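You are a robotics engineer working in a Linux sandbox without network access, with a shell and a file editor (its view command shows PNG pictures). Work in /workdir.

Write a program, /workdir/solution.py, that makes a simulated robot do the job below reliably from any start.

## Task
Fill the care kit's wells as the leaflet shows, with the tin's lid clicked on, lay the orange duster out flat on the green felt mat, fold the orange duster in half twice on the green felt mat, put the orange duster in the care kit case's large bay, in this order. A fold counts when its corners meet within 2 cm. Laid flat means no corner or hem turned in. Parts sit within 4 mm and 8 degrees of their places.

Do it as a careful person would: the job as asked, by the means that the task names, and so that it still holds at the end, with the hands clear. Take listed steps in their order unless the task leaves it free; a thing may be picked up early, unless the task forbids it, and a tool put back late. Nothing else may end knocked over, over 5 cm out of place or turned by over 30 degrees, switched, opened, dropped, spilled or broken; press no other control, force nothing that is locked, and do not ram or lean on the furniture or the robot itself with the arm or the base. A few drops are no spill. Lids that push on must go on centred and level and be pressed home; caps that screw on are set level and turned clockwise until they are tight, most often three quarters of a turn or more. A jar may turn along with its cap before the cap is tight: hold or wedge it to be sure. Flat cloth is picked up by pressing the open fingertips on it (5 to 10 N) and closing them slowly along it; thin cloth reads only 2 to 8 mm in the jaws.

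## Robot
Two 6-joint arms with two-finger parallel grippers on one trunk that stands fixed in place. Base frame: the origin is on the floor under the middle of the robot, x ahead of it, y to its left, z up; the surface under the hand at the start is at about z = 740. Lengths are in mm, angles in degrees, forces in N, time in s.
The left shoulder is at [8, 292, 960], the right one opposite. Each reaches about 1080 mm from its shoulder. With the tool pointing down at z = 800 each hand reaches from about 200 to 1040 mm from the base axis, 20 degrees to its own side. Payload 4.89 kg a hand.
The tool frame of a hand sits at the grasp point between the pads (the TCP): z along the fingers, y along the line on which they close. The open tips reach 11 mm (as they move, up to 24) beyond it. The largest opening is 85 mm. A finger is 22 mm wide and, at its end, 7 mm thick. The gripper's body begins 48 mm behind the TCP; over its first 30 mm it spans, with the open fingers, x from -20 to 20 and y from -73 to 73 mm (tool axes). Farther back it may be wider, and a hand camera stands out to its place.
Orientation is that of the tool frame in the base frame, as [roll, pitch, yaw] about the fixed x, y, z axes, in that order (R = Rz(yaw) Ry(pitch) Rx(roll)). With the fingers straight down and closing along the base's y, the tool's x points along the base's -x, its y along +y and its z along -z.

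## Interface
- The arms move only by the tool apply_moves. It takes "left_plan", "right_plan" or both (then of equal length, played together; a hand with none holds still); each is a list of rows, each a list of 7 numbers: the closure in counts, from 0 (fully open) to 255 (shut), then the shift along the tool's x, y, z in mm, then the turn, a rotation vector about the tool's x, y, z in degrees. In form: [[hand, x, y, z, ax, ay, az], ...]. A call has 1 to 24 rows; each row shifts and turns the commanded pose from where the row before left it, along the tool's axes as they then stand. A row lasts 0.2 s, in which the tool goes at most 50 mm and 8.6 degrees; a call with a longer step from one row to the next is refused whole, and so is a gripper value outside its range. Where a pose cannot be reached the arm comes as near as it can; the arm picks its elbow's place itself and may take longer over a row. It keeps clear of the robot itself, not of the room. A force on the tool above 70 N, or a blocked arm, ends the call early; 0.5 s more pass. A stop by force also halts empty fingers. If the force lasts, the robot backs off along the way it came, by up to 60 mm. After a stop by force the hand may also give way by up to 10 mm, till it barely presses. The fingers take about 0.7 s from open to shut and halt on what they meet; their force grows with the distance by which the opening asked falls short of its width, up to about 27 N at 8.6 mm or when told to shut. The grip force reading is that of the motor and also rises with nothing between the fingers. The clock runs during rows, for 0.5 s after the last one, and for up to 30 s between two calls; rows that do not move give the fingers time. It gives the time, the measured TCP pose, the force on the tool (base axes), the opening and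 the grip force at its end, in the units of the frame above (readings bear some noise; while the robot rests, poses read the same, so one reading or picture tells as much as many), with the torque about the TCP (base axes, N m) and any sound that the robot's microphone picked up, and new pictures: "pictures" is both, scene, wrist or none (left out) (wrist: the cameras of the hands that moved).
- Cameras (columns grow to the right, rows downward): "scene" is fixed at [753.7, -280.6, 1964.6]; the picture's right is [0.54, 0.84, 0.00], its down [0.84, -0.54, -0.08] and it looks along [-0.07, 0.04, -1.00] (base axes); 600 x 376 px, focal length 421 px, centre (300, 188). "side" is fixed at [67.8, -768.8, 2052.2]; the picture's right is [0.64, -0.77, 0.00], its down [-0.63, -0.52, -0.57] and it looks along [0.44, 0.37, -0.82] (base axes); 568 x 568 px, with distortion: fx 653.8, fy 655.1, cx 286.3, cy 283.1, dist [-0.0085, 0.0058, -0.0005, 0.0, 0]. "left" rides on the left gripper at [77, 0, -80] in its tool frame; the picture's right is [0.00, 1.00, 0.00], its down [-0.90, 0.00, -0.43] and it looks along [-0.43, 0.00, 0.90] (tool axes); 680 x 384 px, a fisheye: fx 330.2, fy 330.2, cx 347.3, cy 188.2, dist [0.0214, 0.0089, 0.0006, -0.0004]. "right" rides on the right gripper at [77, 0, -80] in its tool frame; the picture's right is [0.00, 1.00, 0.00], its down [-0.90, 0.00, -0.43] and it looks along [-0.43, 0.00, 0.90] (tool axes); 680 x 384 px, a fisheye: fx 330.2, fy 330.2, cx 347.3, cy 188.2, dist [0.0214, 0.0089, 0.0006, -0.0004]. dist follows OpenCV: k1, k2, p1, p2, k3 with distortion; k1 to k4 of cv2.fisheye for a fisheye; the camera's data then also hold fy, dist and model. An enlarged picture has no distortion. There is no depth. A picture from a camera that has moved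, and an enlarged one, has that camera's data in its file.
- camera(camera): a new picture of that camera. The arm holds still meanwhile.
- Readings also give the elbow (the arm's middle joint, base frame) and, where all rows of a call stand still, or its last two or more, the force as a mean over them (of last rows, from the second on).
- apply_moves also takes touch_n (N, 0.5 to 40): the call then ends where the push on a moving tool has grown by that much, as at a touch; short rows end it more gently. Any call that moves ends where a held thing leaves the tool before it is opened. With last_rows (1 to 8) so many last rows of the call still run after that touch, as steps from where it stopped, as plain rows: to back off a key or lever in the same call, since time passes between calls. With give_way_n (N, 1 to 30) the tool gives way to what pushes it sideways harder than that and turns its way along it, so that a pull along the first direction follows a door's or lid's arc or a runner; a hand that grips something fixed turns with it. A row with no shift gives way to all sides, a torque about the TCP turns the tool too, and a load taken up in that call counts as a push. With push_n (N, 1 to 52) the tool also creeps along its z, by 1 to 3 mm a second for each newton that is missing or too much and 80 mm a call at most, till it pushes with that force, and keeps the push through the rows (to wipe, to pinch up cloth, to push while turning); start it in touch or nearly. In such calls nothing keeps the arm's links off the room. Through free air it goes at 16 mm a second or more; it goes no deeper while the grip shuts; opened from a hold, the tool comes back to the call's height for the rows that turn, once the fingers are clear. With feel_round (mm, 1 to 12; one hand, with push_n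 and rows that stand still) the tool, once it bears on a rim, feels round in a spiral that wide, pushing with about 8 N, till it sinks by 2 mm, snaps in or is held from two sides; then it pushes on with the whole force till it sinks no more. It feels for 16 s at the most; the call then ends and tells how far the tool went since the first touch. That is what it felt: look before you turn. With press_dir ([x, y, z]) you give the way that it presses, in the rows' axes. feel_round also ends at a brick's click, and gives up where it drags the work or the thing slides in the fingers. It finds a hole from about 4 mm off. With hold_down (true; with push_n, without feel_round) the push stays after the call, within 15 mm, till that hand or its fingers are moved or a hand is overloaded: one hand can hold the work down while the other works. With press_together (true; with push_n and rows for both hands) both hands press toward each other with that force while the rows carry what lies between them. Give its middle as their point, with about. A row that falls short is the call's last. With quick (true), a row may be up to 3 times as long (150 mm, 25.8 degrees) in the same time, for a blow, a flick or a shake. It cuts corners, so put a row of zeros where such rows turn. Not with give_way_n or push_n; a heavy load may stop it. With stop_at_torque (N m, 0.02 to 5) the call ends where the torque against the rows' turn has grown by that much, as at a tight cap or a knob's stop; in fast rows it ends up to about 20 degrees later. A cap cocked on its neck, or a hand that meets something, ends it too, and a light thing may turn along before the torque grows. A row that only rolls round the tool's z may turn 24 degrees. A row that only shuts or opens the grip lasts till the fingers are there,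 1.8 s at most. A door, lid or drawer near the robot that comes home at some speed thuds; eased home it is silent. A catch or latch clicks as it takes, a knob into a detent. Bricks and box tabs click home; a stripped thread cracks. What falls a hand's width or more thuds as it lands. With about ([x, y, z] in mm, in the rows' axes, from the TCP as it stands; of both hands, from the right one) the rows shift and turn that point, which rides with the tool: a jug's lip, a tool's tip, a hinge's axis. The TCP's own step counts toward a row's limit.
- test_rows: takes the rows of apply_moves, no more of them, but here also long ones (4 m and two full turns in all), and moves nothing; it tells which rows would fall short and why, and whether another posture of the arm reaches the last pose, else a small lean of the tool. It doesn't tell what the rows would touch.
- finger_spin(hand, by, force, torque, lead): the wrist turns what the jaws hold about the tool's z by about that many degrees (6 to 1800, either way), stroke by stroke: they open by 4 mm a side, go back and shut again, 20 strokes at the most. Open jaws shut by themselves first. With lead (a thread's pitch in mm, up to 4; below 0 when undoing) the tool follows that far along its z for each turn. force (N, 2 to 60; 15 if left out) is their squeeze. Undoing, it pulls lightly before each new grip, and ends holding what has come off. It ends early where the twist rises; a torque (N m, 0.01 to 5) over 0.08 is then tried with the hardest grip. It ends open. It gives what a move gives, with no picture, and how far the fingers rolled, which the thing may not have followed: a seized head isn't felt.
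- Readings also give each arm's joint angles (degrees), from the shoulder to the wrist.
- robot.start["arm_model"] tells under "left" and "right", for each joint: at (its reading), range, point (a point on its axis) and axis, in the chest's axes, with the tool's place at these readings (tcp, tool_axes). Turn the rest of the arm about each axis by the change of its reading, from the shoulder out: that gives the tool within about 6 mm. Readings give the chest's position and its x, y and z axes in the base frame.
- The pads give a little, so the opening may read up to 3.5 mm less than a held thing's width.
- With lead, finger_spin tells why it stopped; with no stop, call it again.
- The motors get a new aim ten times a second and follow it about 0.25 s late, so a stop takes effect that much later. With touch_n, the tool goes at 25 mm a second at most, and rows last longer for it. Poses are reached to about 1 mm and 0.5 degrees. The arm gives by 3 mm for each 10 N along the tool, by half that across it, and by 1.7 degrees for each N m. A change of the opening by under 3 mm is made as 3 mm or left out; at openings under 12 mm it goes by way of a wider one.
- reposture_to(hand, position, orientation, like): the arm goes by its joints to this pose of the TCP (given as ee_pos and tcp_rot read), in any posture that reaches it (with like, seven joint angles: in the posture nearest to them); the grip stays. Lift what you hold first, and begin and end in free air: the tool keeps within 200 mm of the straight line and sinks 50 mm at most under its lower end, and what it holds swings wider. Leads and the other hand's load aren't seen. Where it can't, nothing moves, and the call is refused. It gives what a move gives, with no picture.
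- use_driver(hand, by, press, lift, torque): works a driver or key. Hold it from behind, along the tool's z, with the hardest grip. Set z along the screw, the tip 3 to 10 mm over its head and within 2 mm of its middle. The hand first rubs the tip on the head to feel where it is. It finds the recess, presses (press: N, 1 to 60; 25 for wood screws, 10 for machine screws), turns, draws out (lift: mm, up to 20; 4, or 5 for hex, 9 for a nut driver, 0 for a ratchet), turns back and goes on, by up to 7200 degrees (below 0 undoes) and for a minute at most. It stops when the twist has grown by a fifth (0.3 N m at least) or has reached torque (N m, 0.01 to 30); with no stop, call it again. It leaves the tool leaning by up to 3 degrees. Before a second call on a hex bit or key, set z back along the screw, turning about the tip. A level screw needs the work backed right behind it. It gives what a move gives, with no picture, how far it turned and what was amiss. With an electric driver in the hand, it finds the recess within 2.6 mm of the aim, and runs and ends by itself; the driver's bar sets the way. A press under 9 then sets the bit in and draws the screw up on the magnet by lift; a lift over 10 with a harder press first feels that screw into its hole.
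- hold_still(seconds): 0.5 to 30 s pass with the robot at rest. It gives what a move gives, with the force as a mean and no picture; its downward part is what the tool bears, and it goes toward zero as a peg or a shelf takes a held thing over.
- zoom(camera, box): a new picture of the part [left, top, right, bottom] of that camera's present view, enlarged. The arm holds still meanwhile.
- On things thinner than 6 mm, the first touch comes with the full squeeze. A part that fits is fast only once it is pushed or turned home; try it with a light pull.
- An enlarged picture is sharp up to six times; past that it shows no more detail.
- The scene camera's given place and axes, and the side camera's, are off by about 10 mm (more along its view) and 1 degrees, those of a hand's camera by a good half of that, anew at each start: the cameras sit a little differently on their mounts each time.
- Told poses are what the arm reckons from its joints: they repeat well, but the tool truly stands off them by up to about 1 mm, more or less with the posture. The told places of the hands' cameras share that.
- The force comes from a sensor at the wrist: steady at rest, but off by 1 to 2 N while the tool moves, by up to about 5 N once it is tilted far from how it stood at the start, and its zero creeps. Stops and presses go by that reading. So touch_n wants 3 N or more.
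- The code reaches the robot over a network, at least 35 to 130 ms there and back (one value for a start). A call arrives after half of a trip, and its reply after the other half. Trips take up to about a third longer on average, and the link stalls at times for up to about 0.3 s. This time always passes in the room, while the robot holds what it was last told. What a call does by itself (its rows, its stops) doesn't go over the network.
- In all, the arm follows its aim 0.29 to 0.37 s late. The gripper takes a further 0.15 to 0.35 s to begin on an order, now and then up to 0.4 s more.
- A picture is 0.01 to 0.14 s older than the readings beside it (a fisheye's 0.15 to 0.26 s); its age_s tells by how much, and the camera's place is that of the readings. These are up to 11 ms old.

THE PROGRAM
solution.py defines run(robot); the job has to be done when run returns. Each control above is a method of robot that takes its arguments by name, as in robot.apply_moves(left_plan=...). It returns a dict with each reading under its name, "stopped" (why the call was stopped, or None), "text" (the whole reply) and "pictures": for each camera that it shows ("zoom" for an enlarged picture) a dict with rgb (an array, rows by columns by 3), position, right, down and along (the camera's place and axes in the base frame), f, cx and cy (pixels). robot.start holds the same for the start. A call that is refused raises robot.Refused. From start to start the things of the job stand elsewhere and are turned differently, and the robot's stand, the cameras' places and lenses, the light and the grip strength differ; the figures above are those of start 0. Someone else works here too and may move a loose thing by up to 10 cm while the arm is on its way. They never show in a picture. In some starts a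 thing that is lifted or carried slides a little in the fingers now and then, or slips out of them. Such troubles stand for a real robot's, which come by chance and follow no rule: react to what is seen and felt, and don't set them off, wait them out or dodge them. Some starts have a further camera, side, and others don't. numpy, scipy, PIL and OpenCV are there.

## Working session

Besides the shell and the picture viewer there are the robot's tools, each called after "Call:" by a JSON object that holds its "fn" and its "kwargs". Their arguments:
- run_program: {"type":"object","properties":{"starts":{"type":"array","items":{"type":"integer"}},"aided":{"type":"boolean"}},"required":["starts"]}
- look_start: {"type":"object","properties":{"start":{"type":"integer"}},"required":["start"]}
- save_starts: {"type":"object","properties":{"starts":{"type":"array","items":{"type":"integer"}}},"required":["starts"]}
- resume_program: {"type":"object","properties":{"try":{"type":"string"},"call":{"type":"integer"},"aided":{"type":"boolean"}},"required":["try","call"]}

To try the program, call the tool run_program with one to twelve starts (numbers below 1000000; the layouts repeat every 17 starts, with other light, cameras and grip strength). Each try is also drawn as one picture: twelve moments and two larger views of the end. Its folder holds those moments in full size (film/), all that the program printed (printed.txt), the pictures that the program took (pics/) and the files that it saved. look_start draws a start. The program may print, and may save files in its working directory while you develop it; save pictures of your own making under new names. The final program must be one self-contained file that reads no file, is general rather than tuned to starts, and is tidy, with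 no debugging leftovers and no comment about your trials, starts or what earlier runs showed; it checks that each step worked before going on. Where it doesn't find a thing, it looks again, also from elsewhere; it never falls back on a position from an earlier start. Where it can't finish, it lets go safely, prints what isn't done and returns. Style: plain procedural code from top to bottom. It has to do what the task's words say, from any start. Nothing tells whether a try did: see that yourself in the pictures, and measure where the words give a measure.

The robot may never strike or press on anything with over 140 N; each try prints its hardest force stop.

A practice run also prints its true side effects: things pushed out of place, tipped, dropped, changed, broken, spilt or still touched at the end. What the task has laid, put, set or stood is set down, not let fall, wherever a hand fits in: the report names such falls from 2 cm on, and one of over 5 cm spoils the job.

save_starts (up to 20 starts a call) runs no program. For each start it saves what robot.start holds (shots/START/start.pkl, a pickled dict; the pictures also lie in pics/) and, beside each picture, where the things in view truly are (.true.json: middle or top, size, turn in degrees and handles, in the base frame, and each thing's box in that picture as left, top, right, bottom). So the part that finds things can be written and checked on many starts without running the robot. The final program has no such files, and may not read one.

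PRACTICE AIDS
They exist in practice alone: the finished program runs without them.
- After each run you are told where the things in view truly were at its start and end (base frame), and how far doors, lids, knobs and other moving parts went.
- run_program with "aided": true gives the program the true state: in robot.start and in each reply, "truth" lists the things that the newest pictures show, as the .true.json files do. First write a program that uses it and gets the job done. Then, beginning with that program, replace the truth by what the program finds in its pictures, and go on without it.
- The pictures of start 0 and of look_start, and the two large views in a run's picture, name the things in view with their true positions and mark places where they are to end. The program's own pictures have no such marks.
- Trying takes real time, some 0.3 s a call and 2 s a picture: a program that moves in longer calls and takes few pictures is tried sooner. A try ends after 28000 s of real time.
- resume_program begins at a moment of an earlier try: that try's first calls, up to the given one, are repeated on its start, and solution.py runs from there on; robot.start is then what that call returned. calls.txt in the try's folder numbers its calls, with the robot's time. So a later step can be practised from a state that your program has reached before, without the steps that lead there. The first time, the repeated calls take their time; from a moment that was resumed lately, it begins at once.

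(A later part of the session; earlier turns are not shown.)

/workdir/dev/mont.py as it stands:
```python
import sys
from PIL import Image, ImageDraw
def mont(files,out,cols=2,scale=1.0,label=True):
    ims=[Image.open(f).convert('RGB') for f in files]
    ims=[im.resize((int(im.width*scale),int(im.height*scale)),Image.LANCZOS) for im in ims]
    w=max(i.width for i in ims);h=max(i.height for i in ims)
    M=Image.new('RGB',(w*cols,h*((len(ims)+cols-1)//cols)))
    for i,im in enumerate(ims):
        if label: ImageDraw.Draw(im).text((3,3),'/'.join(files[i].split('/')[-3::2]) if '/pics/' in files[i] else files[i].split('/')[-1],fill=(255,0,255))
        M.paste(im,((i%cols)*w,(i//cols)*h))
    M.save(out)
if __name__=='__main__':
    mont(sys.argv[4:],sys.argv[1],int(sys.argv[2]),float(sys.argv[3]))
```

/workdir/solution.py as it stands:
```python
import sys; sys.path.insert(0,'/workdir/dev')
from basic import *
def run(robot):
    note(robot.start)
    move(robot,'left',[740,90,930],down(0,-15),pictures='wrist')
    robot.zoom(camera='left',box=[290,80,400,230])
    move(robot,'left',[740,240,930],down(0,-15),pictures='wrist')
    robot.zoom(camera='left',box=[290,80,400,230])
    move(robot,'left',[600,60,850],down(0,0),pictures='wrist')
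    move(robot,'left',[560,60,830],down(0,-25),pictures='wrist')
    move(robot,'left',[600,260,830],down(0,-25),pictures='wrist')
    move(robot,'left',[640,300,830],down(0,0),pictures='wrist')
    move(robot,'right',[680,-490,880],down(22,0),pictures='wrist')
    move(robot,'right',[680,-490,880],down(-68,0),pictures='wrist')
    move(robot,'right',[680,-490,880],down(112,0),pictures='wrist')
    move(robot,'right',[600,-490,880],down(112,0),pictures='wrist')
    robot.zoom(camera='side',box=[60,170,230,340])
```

View /workdir/pics/m2.png

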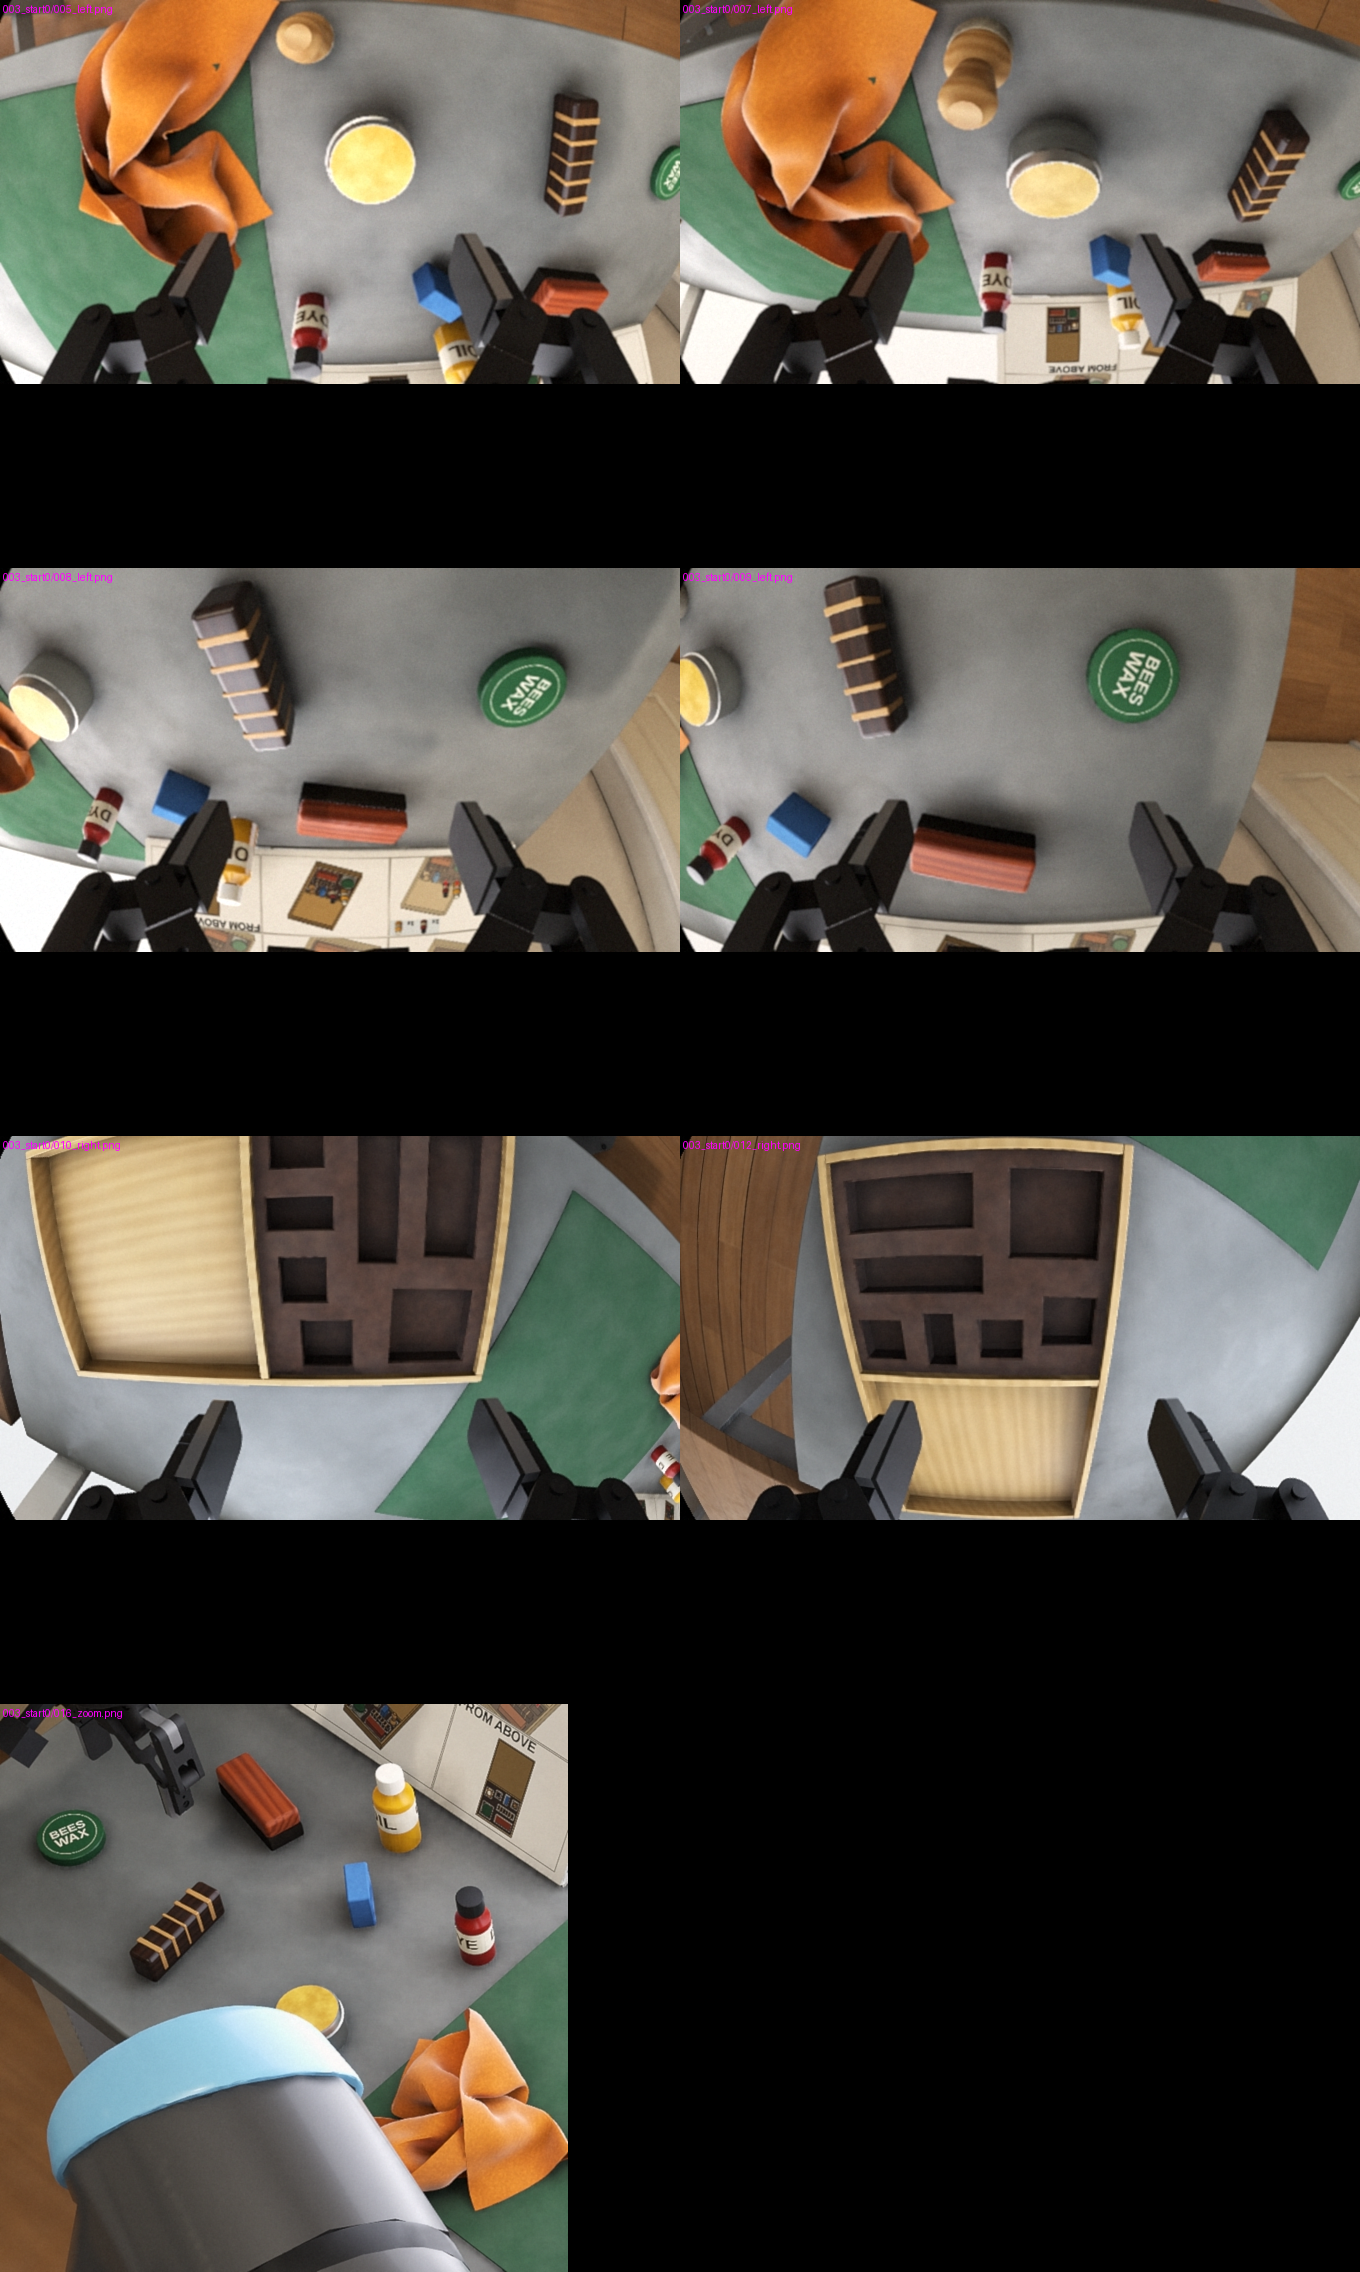

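```bash
cd /workdir; cat > dev/p1_motion.py <<'EOF'
import itertools

import cv2
import numpy as np
from scipy import ndimage
from scipy.optimize import least_squares
from scipy.spatial.transform import Rotation

HANDS = ("left", "right")
UP = np.array([0.0, 0.0, 1.0])
W = {}  # what the program knows: the robot, its last reply, the commanded poses, the things found


# ---------------------------------------------------------------- geometry

def vec(*values):
    return np.array(values, float)


def at_height(point, z):
    return vec(point[0], point[1], z)


def unit(v):
    return v / max(np.linalg.norm(v), 1e-9)


def heading(angle):
    return vec(np.cos(np.radians(angle)), np.sin(np.radians(angle)), 0)


def bearing(v):
    return float(np.degrees(np.arctan2(v[1], v[0])))


def wrap(angle, period=360.0):
    return (angle + period / 2) % period - period / 2


def spin(axis, angle):
    return Rotation.from_rotvec(np.radians(angle) * np.asarray(axis, float)).as_matrix()


def down(yaw, pitch=0.0):
    """Tool axes: fingers down, closing across the heading yaw, tips swung toward it by pitch."""
    return spin(UP, yaw) @ np.diag([-1.0, 1.0, -1.0]) @ spin((0, 1, 0), -pitch)


def angle_between(a, b):
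    return float(np.degrees(Rotation.from_matrix(a.T @ b).magnitude()))


# ---------------------------------------------------------------- arms

def other(hand):
    return HANDS[hand == "left"]


def pose(hand):
    reply = W["reply"]
    rot = Rotation.from_euler("xyz", reply[hand + "_tcp_rot"], degrees=True)
    return np.array(reply[hand + "_ee_pos"], float), rot.as_matrix()


def gap(hand):
    return W["reply"][hand + "_finger_gap"]


def force(hand):
    return np.array(W["reply"][hand + "_ft_force"], float)


def joints(hand):
    return np.array(W["reply"][hand + "_joint angles"], float)


def counts(opening):
    return float(np.clip(np.interp(opening, [0, 85], [255, 0]), 0, 255))


def begin(robot):
    W.update(robot=robot, reply=robot.start)
    W["aim"] = {hand: pose(hand) for hand in HANDS}
    W["grip"] = {hand: 0.0 if gap(hand) > 30 else 255.0 for hand in HANDS}


def play(paths, **options):
    """Sends each hand through its list of poses, one row apiece. Returns why it stopped, or None."""
    length = len(next(iter(paths.values())))
    for first in range(0, length, 24):
        plans = {}
        for hand, path in paths.items():
            rows = []
            for point, axes in path[first:first + 24]:
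                was_point, was_axes = W["aim"][hand]
                turn = Rotation.from_matrix(was_axes.T @ axes).as_rotvec(degrees=True)
                rows.append([W["grip"][hand], *(was_axes.T @ (point - was_point)).tolist(), *turn.tolist()])
                W["aim"][hand] = (point, axes)
            plans[hand + "_plan"] = rows
        W["reply"] = W["robot"].apply_moves(**plans, **options)
        stopped = W["reply"]["stopped"]
        for hand in paths:
            (point, axes), (aim_point, aim_axes) = pose(hand), W["aim"][hand]
            if stopped or "push_n" in options or "give_way_n" in options:
                W["aim"][hand] = (point, axes)
            elif np.linalg.norm(point - aim_point) > 6 or angle_between(axes, aim_axes) > 3:
                W["aim"][hand] = (point, axes)
                stopped = "fell short"
        if stopped:
            return stopped
    return None


def glide(ways, step=45.0, turn=8.0, rest=0, **options):
    """Moves the hands together through their waypoints, in rows of at most step mm and turn degrees."""
    paths = {hand: [] for hand in ways}
    last = {hand: W["aim"][hand] for hand in ways}
    for leg in range(len(next(iter(ways.values())))):
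        rows = max(max(np.linalg.norm(ways[hand][leg][0] - last[hand][0]) / step,
                       angle_between(ways[hand][leg][1], last[hand][1]) / turn) for hand in ways)
        rows = max(1, int(np.ceil(rows)))
        for hand in ways:
            (p0, r0), (p1, r1) = last[hand], ways[hand][leg]
            swing = Rotation.from_matrix(r0.T @ r1).as_rotvec()
            for share in np.arange(1, rows + 1) / rows:
                paths[hand].append((p0 + share * (p1 - p0), r0 @ Rotation.from_rotvec(share * swing).as_matrix()))
            last[hand] = (p1, r1)
    return play({hand: paths[hand] + [last[hand]] * rest for hand in ways}, **options)


def move(hand, point, axes=None, **options):
    return glide({hand: [(np.array(point, float), W["aim"][hand][1] if axes is None else axes)]}, **options)


def shift(hand, by, **options):
    return move(hand, W["aim"][hand][0] + by, **options)


def set_jaws(hand, opening, rows=1):
    W["grip"][hand] = counts(opening)
    play({hand: [W["aim"][hand]] * rows})
    return gap(hand)
EOF
cat > dev/dbg.py <<'EOF'
import time, pickle, json
from PIL import Image
T0=time.time()
def truth(name):
    for t in W.get('truth',{}).values():
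        if t['name']==name: return t
def snap(cam,tag=None,box=None):
    r=W['robot'].zoom(camera=cam,box=[int(b) for b in box]) if box is not None else W['robot'].camera(camera=cam)
    keep(r)
    p=list(r['pictures'].values())[0]
    if tag: Image.fromarray(p['rgb']).save(f'{tag}.png')
    return p
def keep(r):
    for t in r.get('truth') or []: W.setdefault('truth',{})[t['name']]=t
def st(tag=''):
    r=W['reply']
    print(f"[{time.time()-T0:.0f}s/{r['clock']}] {tag}", r['stopped'], *[f"{h[0]}: {np.round(pose(h)[0],1)} gap {gap(h)} F {force(h)}" for h in HANDS], flush=True)
def cl(tag=''):
    t=truth('orange duster'); print('   cloth',tag,t['own_corners'],t['lies_open'],t['top_z'],flush=True)
    return np.array(t['own_corners'])
EOF
cat > dev/build.sh <<'EOF'
#!/bin/bash
# usage: build.sh main.py [more]  -> solution.py with debug helpers
cd /workdir/dev
cat p[0-9]*.py dbg.py "$@" > ../solution.py
python3 -m py_compile ../solution.py
EOF
chmod +x dev/build.sh
cat > dev/x1.py <<'EOF'
def run(robot):
    begin(robot); keep(robot.start)
    # gripper map and tip length on the mat with right hand
    move('right',(700,-250,800),down(0)); st()
    for c in (0,40,80,120,160,200,220,230,240,255):
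        W['grip']['right']=c
        play({'right':[W['aim']['right']]*1}); g=gap('right')
        move('right',(700,-250,775))
        move('right',(700,-250,745),step=2,touch_n=4); st(f'count {c} gap {g}')
        if c in(0,255): print(W['reply']['text'])
        move('right',(700,-250,790),rest=1); st()
    set_jaws('right',85)
    move('right',(500,-400,1000))
    c=cl()
    k=c[3]; d=unit(at_height(vec(583,-67,0)-k,0))
    yaw=wrap(bearing(d),180)
    p=k+d*20
    set_jaws('left',45)
    move('left',at_height(p,860),down(yaw)); st()
    move('left',at_height(p,785),rest=2); snap('left','a1')
    move('left',at_height(p,745),step=3,touch_n=5); st('touch')
    g0=W['grip']['left']
    for g in np.linspace(g0,255,5)[1:]:
        W['grip']['left']=g; play({'left':[W['aim']['left']]*2},push_n=6); st('close')
    snap('left','a2')
    shift('left',vec(0,0,60),step=20); st(); snap('left','a3');snap('side','a4');cl()
    move('left',(600,-60,1200),down(0),step=30,rest=5); st(); snap('side','a5'); cl()
    move('right',(560,-380,1000),down(90,60),rest=3); st(); snap('right','a6'); cl()
    for y in (45,90):
        move('left',(600,-60,1200),down(y),step=30,rest=5); st(); snap('right',f'a7_{y}'); cl()
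EOF
dev/build.sh x1.py
```

```text
(no output)
```

Call:
{"fn": "run_program", "kwargs": {"starts": [0], "aided": true}}

```text
start 0: the program ran to its end; ended at 93 s after 64 calls; force stops 0; side effects: kit cloth is still touched; picture: runs/004_start0/film.png
truly, at the start (base frame, mm): care kit case middle [669.0, -566.0, 753.0], turned -158.0 degrees; beeswax tin middle [591.0, 77.0, 755.0], turned -142.0 degrees; buffing brush middle [717.0, 266.0, 755.0], turned 78.0 degrees; leather oil bottle middle [770.0, 163.0, 778.0], turned 174.0 degrees; leather dye bottle middle [726.0, 36.0, 774.0], turned 170.0 degrees; wool dauber middle [523.0, 41.0, 766.0], turned -99.0 degrees; edge slicker middle [587.0, 217.0, 754.0], turned 8.0 degrees; suede eraser middle [699.0, 134.0, 757.0], turned -40.0 degrees; beeswax tin lid middle [600.0, 359.0, 744.0], turned -20.0 degrees; orange duster middle [583.0, -67.0, 758.0], its own corners [[502.0, 25.0, 749.0], [565.0, -72.0, 744.0], [556.0, -124.0, 743.0], [638.0, 12.0, 742.0]], 27% lying open; green felt mat top [720.0, -180.0, 742.0], turned -90.0 degrees; care kit case's large bay top [698.0, -639.0, 746.0], turned -158.0 degrees; kit leaflet middle [909.0, 240.0, 873.0], turned -90.0 degrees
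truly, at the end (base frame, mm): care kit case middle [669.0, -566.0, 753.0], turned -158.0 degrees; beeswax tin middle [591.0, 77.0, 755.0], turned -142.0 degrees; buffing brush middle [717.0, 266.0, 755.0], turned 78.0 degrees; leather oil bottle middle [770.0, 163.0, 778.0], turned 174.0 degrees; leather dye bottle middle [726.0, 36.0, 774.0], turned 170.0 degrees; wool dauber middle [523.0, 41.0, 766.0], turned -99.0 degrees; edge slicker middle [587.0, 217.0, 754.0], turned 8.0 degrees; suede eraser middle [699.0, 134.0, 757.0], turned -40.0 degrees; beeswax tin lid middle [600.0, 359.0, 744.0], turned -20.0 degrees; orange duster middle [606.0, -81.0, 1039.0], its own corners [[575.0, -73.0, 962.0], [638.0, -79.0, 887.0], [647.0, -88.0, 968.0], [595.0, -68.0, 1111.0]], 13% lying open; green felt mat top [720.0, -180.0, 742.0], turned -90.0 degrees; care kit case's large bay top [698.0, -639.0, 746.0], turned -158.0 degrees
 (right hand): the force on the tool changed by as much as was asked; the commanded pose now lies on the row's line, as far along as the tool got
[56s/57.3]  None l: [ 556.    70.8 1052.5] gap 85.2 F [-0.5 -0.1 -0.2] r: [ 699.9 -250.   789.8] gap 0.0 F [-0.8  0.4  0.3]
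   cloth  [[502.0, 25.0, 749.0], [565.0, -72.0, 744.0], [556.0, -124.0, 743.0], [638.0, 12.0, 742.0]] 0.27 802.0
[63s/64.6]  None l: [626.6  -5.  860. ] gap 45.2 F [-0.2  0.2  0.1] r: [ 500.6 -399.9 1000.4] gap 85.2 F [-0.7  0.4  0. ]
[76s/68.8] touch stopped in row 10 (left hand): the force on the tool changed by as much as was asked; the commanded pose now lies on the row's line, as far along as the tool got l: [626.4  -4.6 765.7] gap 45.2 F [-0.3  0.1  2.1] r: [ 500.6 -399.9 1000.4] gap 85.2 F [-0.5  0.4  0.4]
[83s/70.3] close None l: [627.2  -5.3 766.8] gap 34.1 F [ 0.8 -0.5  6.1] r: [ 500.5 -399.9 1000.4] gap 85.2 F [-0.6  0.3  0.3]
[89s/72.0] close None l: [627.5  -5.3 767.7] gap 23.1 F [ 2.4 -1.4  5.7] r: [ 500.5 -399.9 1000.4] gap 85.2 F [-0.6  0.2  0.7]
[97s/74.3] close None l: [627.2  -5.  768.1] gap 11.6 F [ 2.2 -2.   5.9] r: [ 500.5 -399.9 1000.4] gap 85.2 F [-0.7  0.4  0.4]
[105s/75.7] close None l: [627.4  -5.3 768.2] gap 7.2 F [ 1.3 -1.9  6. ] r: [ 500.5 -399.9 1000.4] gap 85.2 F [-0.6  0.2  0.7]
[115s/77.2]  None l: [625.7  -4.6 824.5] gap 2.0 F [-0.3 -0.1 -0.7] r: [ 500.5 -399.8 1000.4] gap 85.2 F [-0.4  0.4  0.4]
   cloth  [[501.0, 26.0, 741.0], [565.0, -72.0, 744.0], [565.0, -132.0, 746.0], [626.0, -11.0, 743.0]] 0.25 818.0
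[136s/82.0]  None l: [ 601.   -61.3 1195.6] gap 2.0 F [-0.4  0.  -0.6] r: [ 500.6 -399.9 1000.4] gap 85.2 F [0.  0.5 0.3]
   cloth  [[594.0, -36.0, 963.0], [573.0, -103.0, 888.0], [580.0, -109.0, 968.0], [587.0, -56.0, 1111.0]] 0.14 1179.0
[149s/86.3]  None l: [ 601.1  -61.3 1195.7] gap 2.0 F [-0.2 -0.2 -0.8] r: [ 560.5 -379.8 1000.9] gap 85.2 F [-0.5  4.1  2.2]
   cloth  [[595.0, -36.0, 963.0], [575.0, -103.0, 888.0], [583.0, -111.0, 968.0], [587.0, -55.0, 1111.0]] 0.14 1179.0
[159s/89.4]  None l: [ 601.3  -60.3 1196.3] gap 2.0 F [-0.5 -0.2 -0.9] r: [ 560.4 -379.8 1000.9] gap 85.2 F [-0.4  3.7  2.1]
   cloth  [[577.0, -48.0, 963.0], [613.0, -104.0, 888.0], [621.0, -107.0, 968.0], [590.0, -65.0, 1111.0]] 0.14 1179.0
[172s/92.5]  None l: [ 601.3  -60.3 1195.9] gap 2.0 F [-0.7  0.2 -0.2] r: [ 560.4 -379.8 1000.9] gap 85.2 F [-0.3  4.2  2.4]
   cloth  [[575.0, -73.0, 962.0], [638.0, -80.0, 887.0], [647.0, -87.0, 968.0], [595.0, -68.0, 1111.0]] 0.13 1179.0
```

```bash
cd /workdir; grep count runs/004_start0/printed.txt | sed 's/stopped.*got//' | cut -c1-200; sed -n 2,32p runs/004_start0/printed.txt | cut -c1-200; python3 dev/mont.py pics/m2.png 3 1 runs/004_start0/a*.png
```

```text
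[7s/7.4] count 0 gap 85.2  l: [ 555.9   70.8 1052.6] gap 85.2 F [ 0.1  0.2 -0.1] r: [ 699.5 -250.1  752.3] gap 85.2 F [-1.   0.3  1.4]
[13s/13.6] count 40 gap 72.4  l: [ 555.9   70.8 1052.6] gap 85.2 F [-0.1  0.  -0.3] r: [ 700.6 -249.8  757.1] gap 72.4 F [-0.1  0.2  0.9]
[19s/19.2] count 80 gap 58.4  l: [ 555.9   70.8 1052.6] gap 85.2 F [-0.2  0.   0.1] r: [ 700.1 -250.1  761. ] gap 58.4 F [-0.2  0.1  1.3]
[24s/24.7] count 120 gap 45.2  l: [ 555.9   70.8 1052.6] gap 85.2 F [-0.1  0.2  0.2] r: [ 699.5 -250.3  763.3] gap 45.2 F [-0.7  0.7  0.6]
[29s/29.9] count 160 gap 32.4  l: [ 555.9   70.9 1052.6] gap 85.2 F [-0.2  0.2 -0.7] r: [ 700.1 -249.7  765. ] gap 32.4 F [-0.5 -0.1  1.5]
[34s/35.1] count 200 gap 18.5  l: [ 555.9   70.8 1052.6] gap 85.2 F [-0.3 -0.2  0.2] r: [ 699.7 -249.7  766. ] gap 18.5 F [-0.3  0.7  1. ]
[39s/40.2] count 220 gap 11.2  l: [ 555.9   70.8 1052.6] gap 85.2 F [-0.1 -0.2 -0.2] r: [ 700.5 -250.6  765.8] gap 11.2 F [-0.2  0.3  1.1]
[44s/45.6] count 230 gap 8.8  l: [ 555.9   70.8 1052.6] gap 85.2 F [-0.6 -0.3 -0.4] r: [ 699.5 -249.8  766. ] gap 8.8 F [-0.5  1.1  1.2]
[49s/51.0] count 240 gap 4.0  l: [ 555.9   70.8 1052.6] gap 85.2 F [-0.7 -0.6 -0.5] r: [ 700.3 -250.4  765.8] gap 4.0 F [-0.7  0.2  0.4]
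[54s/56.2] count 255 gap 0.0  l: [ 555.9   70.8 1052.6] gap 85.2 F [ 0.1 -0.2  0. ] r: [ 699.7 -249.9  765.6] gap 0.0 F [-0.5  0.4  0.9]
[7s/7.4] count 0 gap 85.2 stopped in row 14 (right hand): the force on the tool changed by as much as was asked; the commanded pose now lies on the row's line, as far along as the tool got l: [ 555.9 
clock: 7.4
left_ee_pos: [555.9, 70.8, 1052.6]
left_tcp_rot: [180.0, 0.0, 180.0]
left_ft_force: [0.1, 0.2, -0.1]
left_torque: [0.0, 0.02, -0.01]
left_finger_gap: 85.2
left_grip_force: 0.1
left_joint angles: [22.4, 14.6, 0.0, 86.7, 101.3, 90.0, 22.4]
left_elbow: [156.0, 373.1, 1371.0]
right_ee_pos: [699.5, -250.1, 752.3]
right_tcp_rot: [180.0, -0.1, 180.0]
right_ft_force: [-1.0, 0.3, 1.4]
right_torque: [-0.03, -0.11, 0.0]
right_finger_gap: 85.2
right_grip_force: 0.1
right_joint angles: [3.2, 41.2, 0.0, 95.5, 136.6, 90.0, 3.3]
right_elbow: [339.0, -397.1, 1279.8]
right joints allow a turn about the tool's z of: [170.0, -170.0]
chest position: [-0.1, -0.1, 960.0]
chest axes: [[1.0, 0.0, 0.0], [0.0, 1.0, 0.0], [0.0, 0.0, 1.0]]
stopped in row 14 (right hand): the force on the tool changed by as much as was asked; the commanded pose now lies on the row's line, as far along as the tool got
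[8s/8.5]  None l: [ 555.9   70.8 1052.5] gap 85.2 F [-0.4 -0.2 -0.2] r: [ 700.1 -250.   789.8] gap 85.2 F [-0.4  0.1 -0.6]
[13s/13.6] count 40 gap 72.4 stopped in row 12 (right hand): the force on the tool changed by as much as was asked; the commanded pose now lies on the row's line, as far along as the tool got l: [ 555
[15s/14.7]  None l: [ 555.9   70.8 1052.5] gap 85.2 F [-0.3 -0.3  0. ] r: [ 699.9 -250.1  790.2] gap 72.4 F [ 0.   0.1 -0.4]
[19s/19.2] count 80 gap 58.4 stopped in row 9 (right hand): the force on the tool changed by as much as was asked; the commanded pose now lies on the row's line, as far along as the tool got l: [ 555.
[20s/20.3]  None l: [ 556.    70.8 1052.5] gap 85.2 F [-0.2  0.2 -0.1] r: [ 699.2 -250.1  789.9] gap 58.4 F [-0.3  0.5 -0.1]
[24s/24.7] count 120 gap 45.2 stopped in row 8 (right hand): the force on the tool changed by as much as was asked; the commanded pose now lies on the row's line, as far along as the tool got l: [ 555
[25s/25.8]  None l: [ 555.9   70.8 1052.5] gap 85.2 F [-0.2  0.2 -0.1] r: [ 700.  -249.8  789.8] gap 45.2 F [-0.1  0.5 -0.1]
[29s/29.9] count 160 gap 32.4 stopped in row 7 (right hand): the force on the tool changed by as much as was asked; the commanded pose now lies on the row's line, as far along as the tool got l: [ 555
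[31s/31.0]  None l: [ 556.    70.8 1052.5] gap 85.2 F [ 0.   0.  -0.2] r: [ 699.7 -249.8  790. ] gap 32.4 F [-0.1  0.9 -0.2]
```

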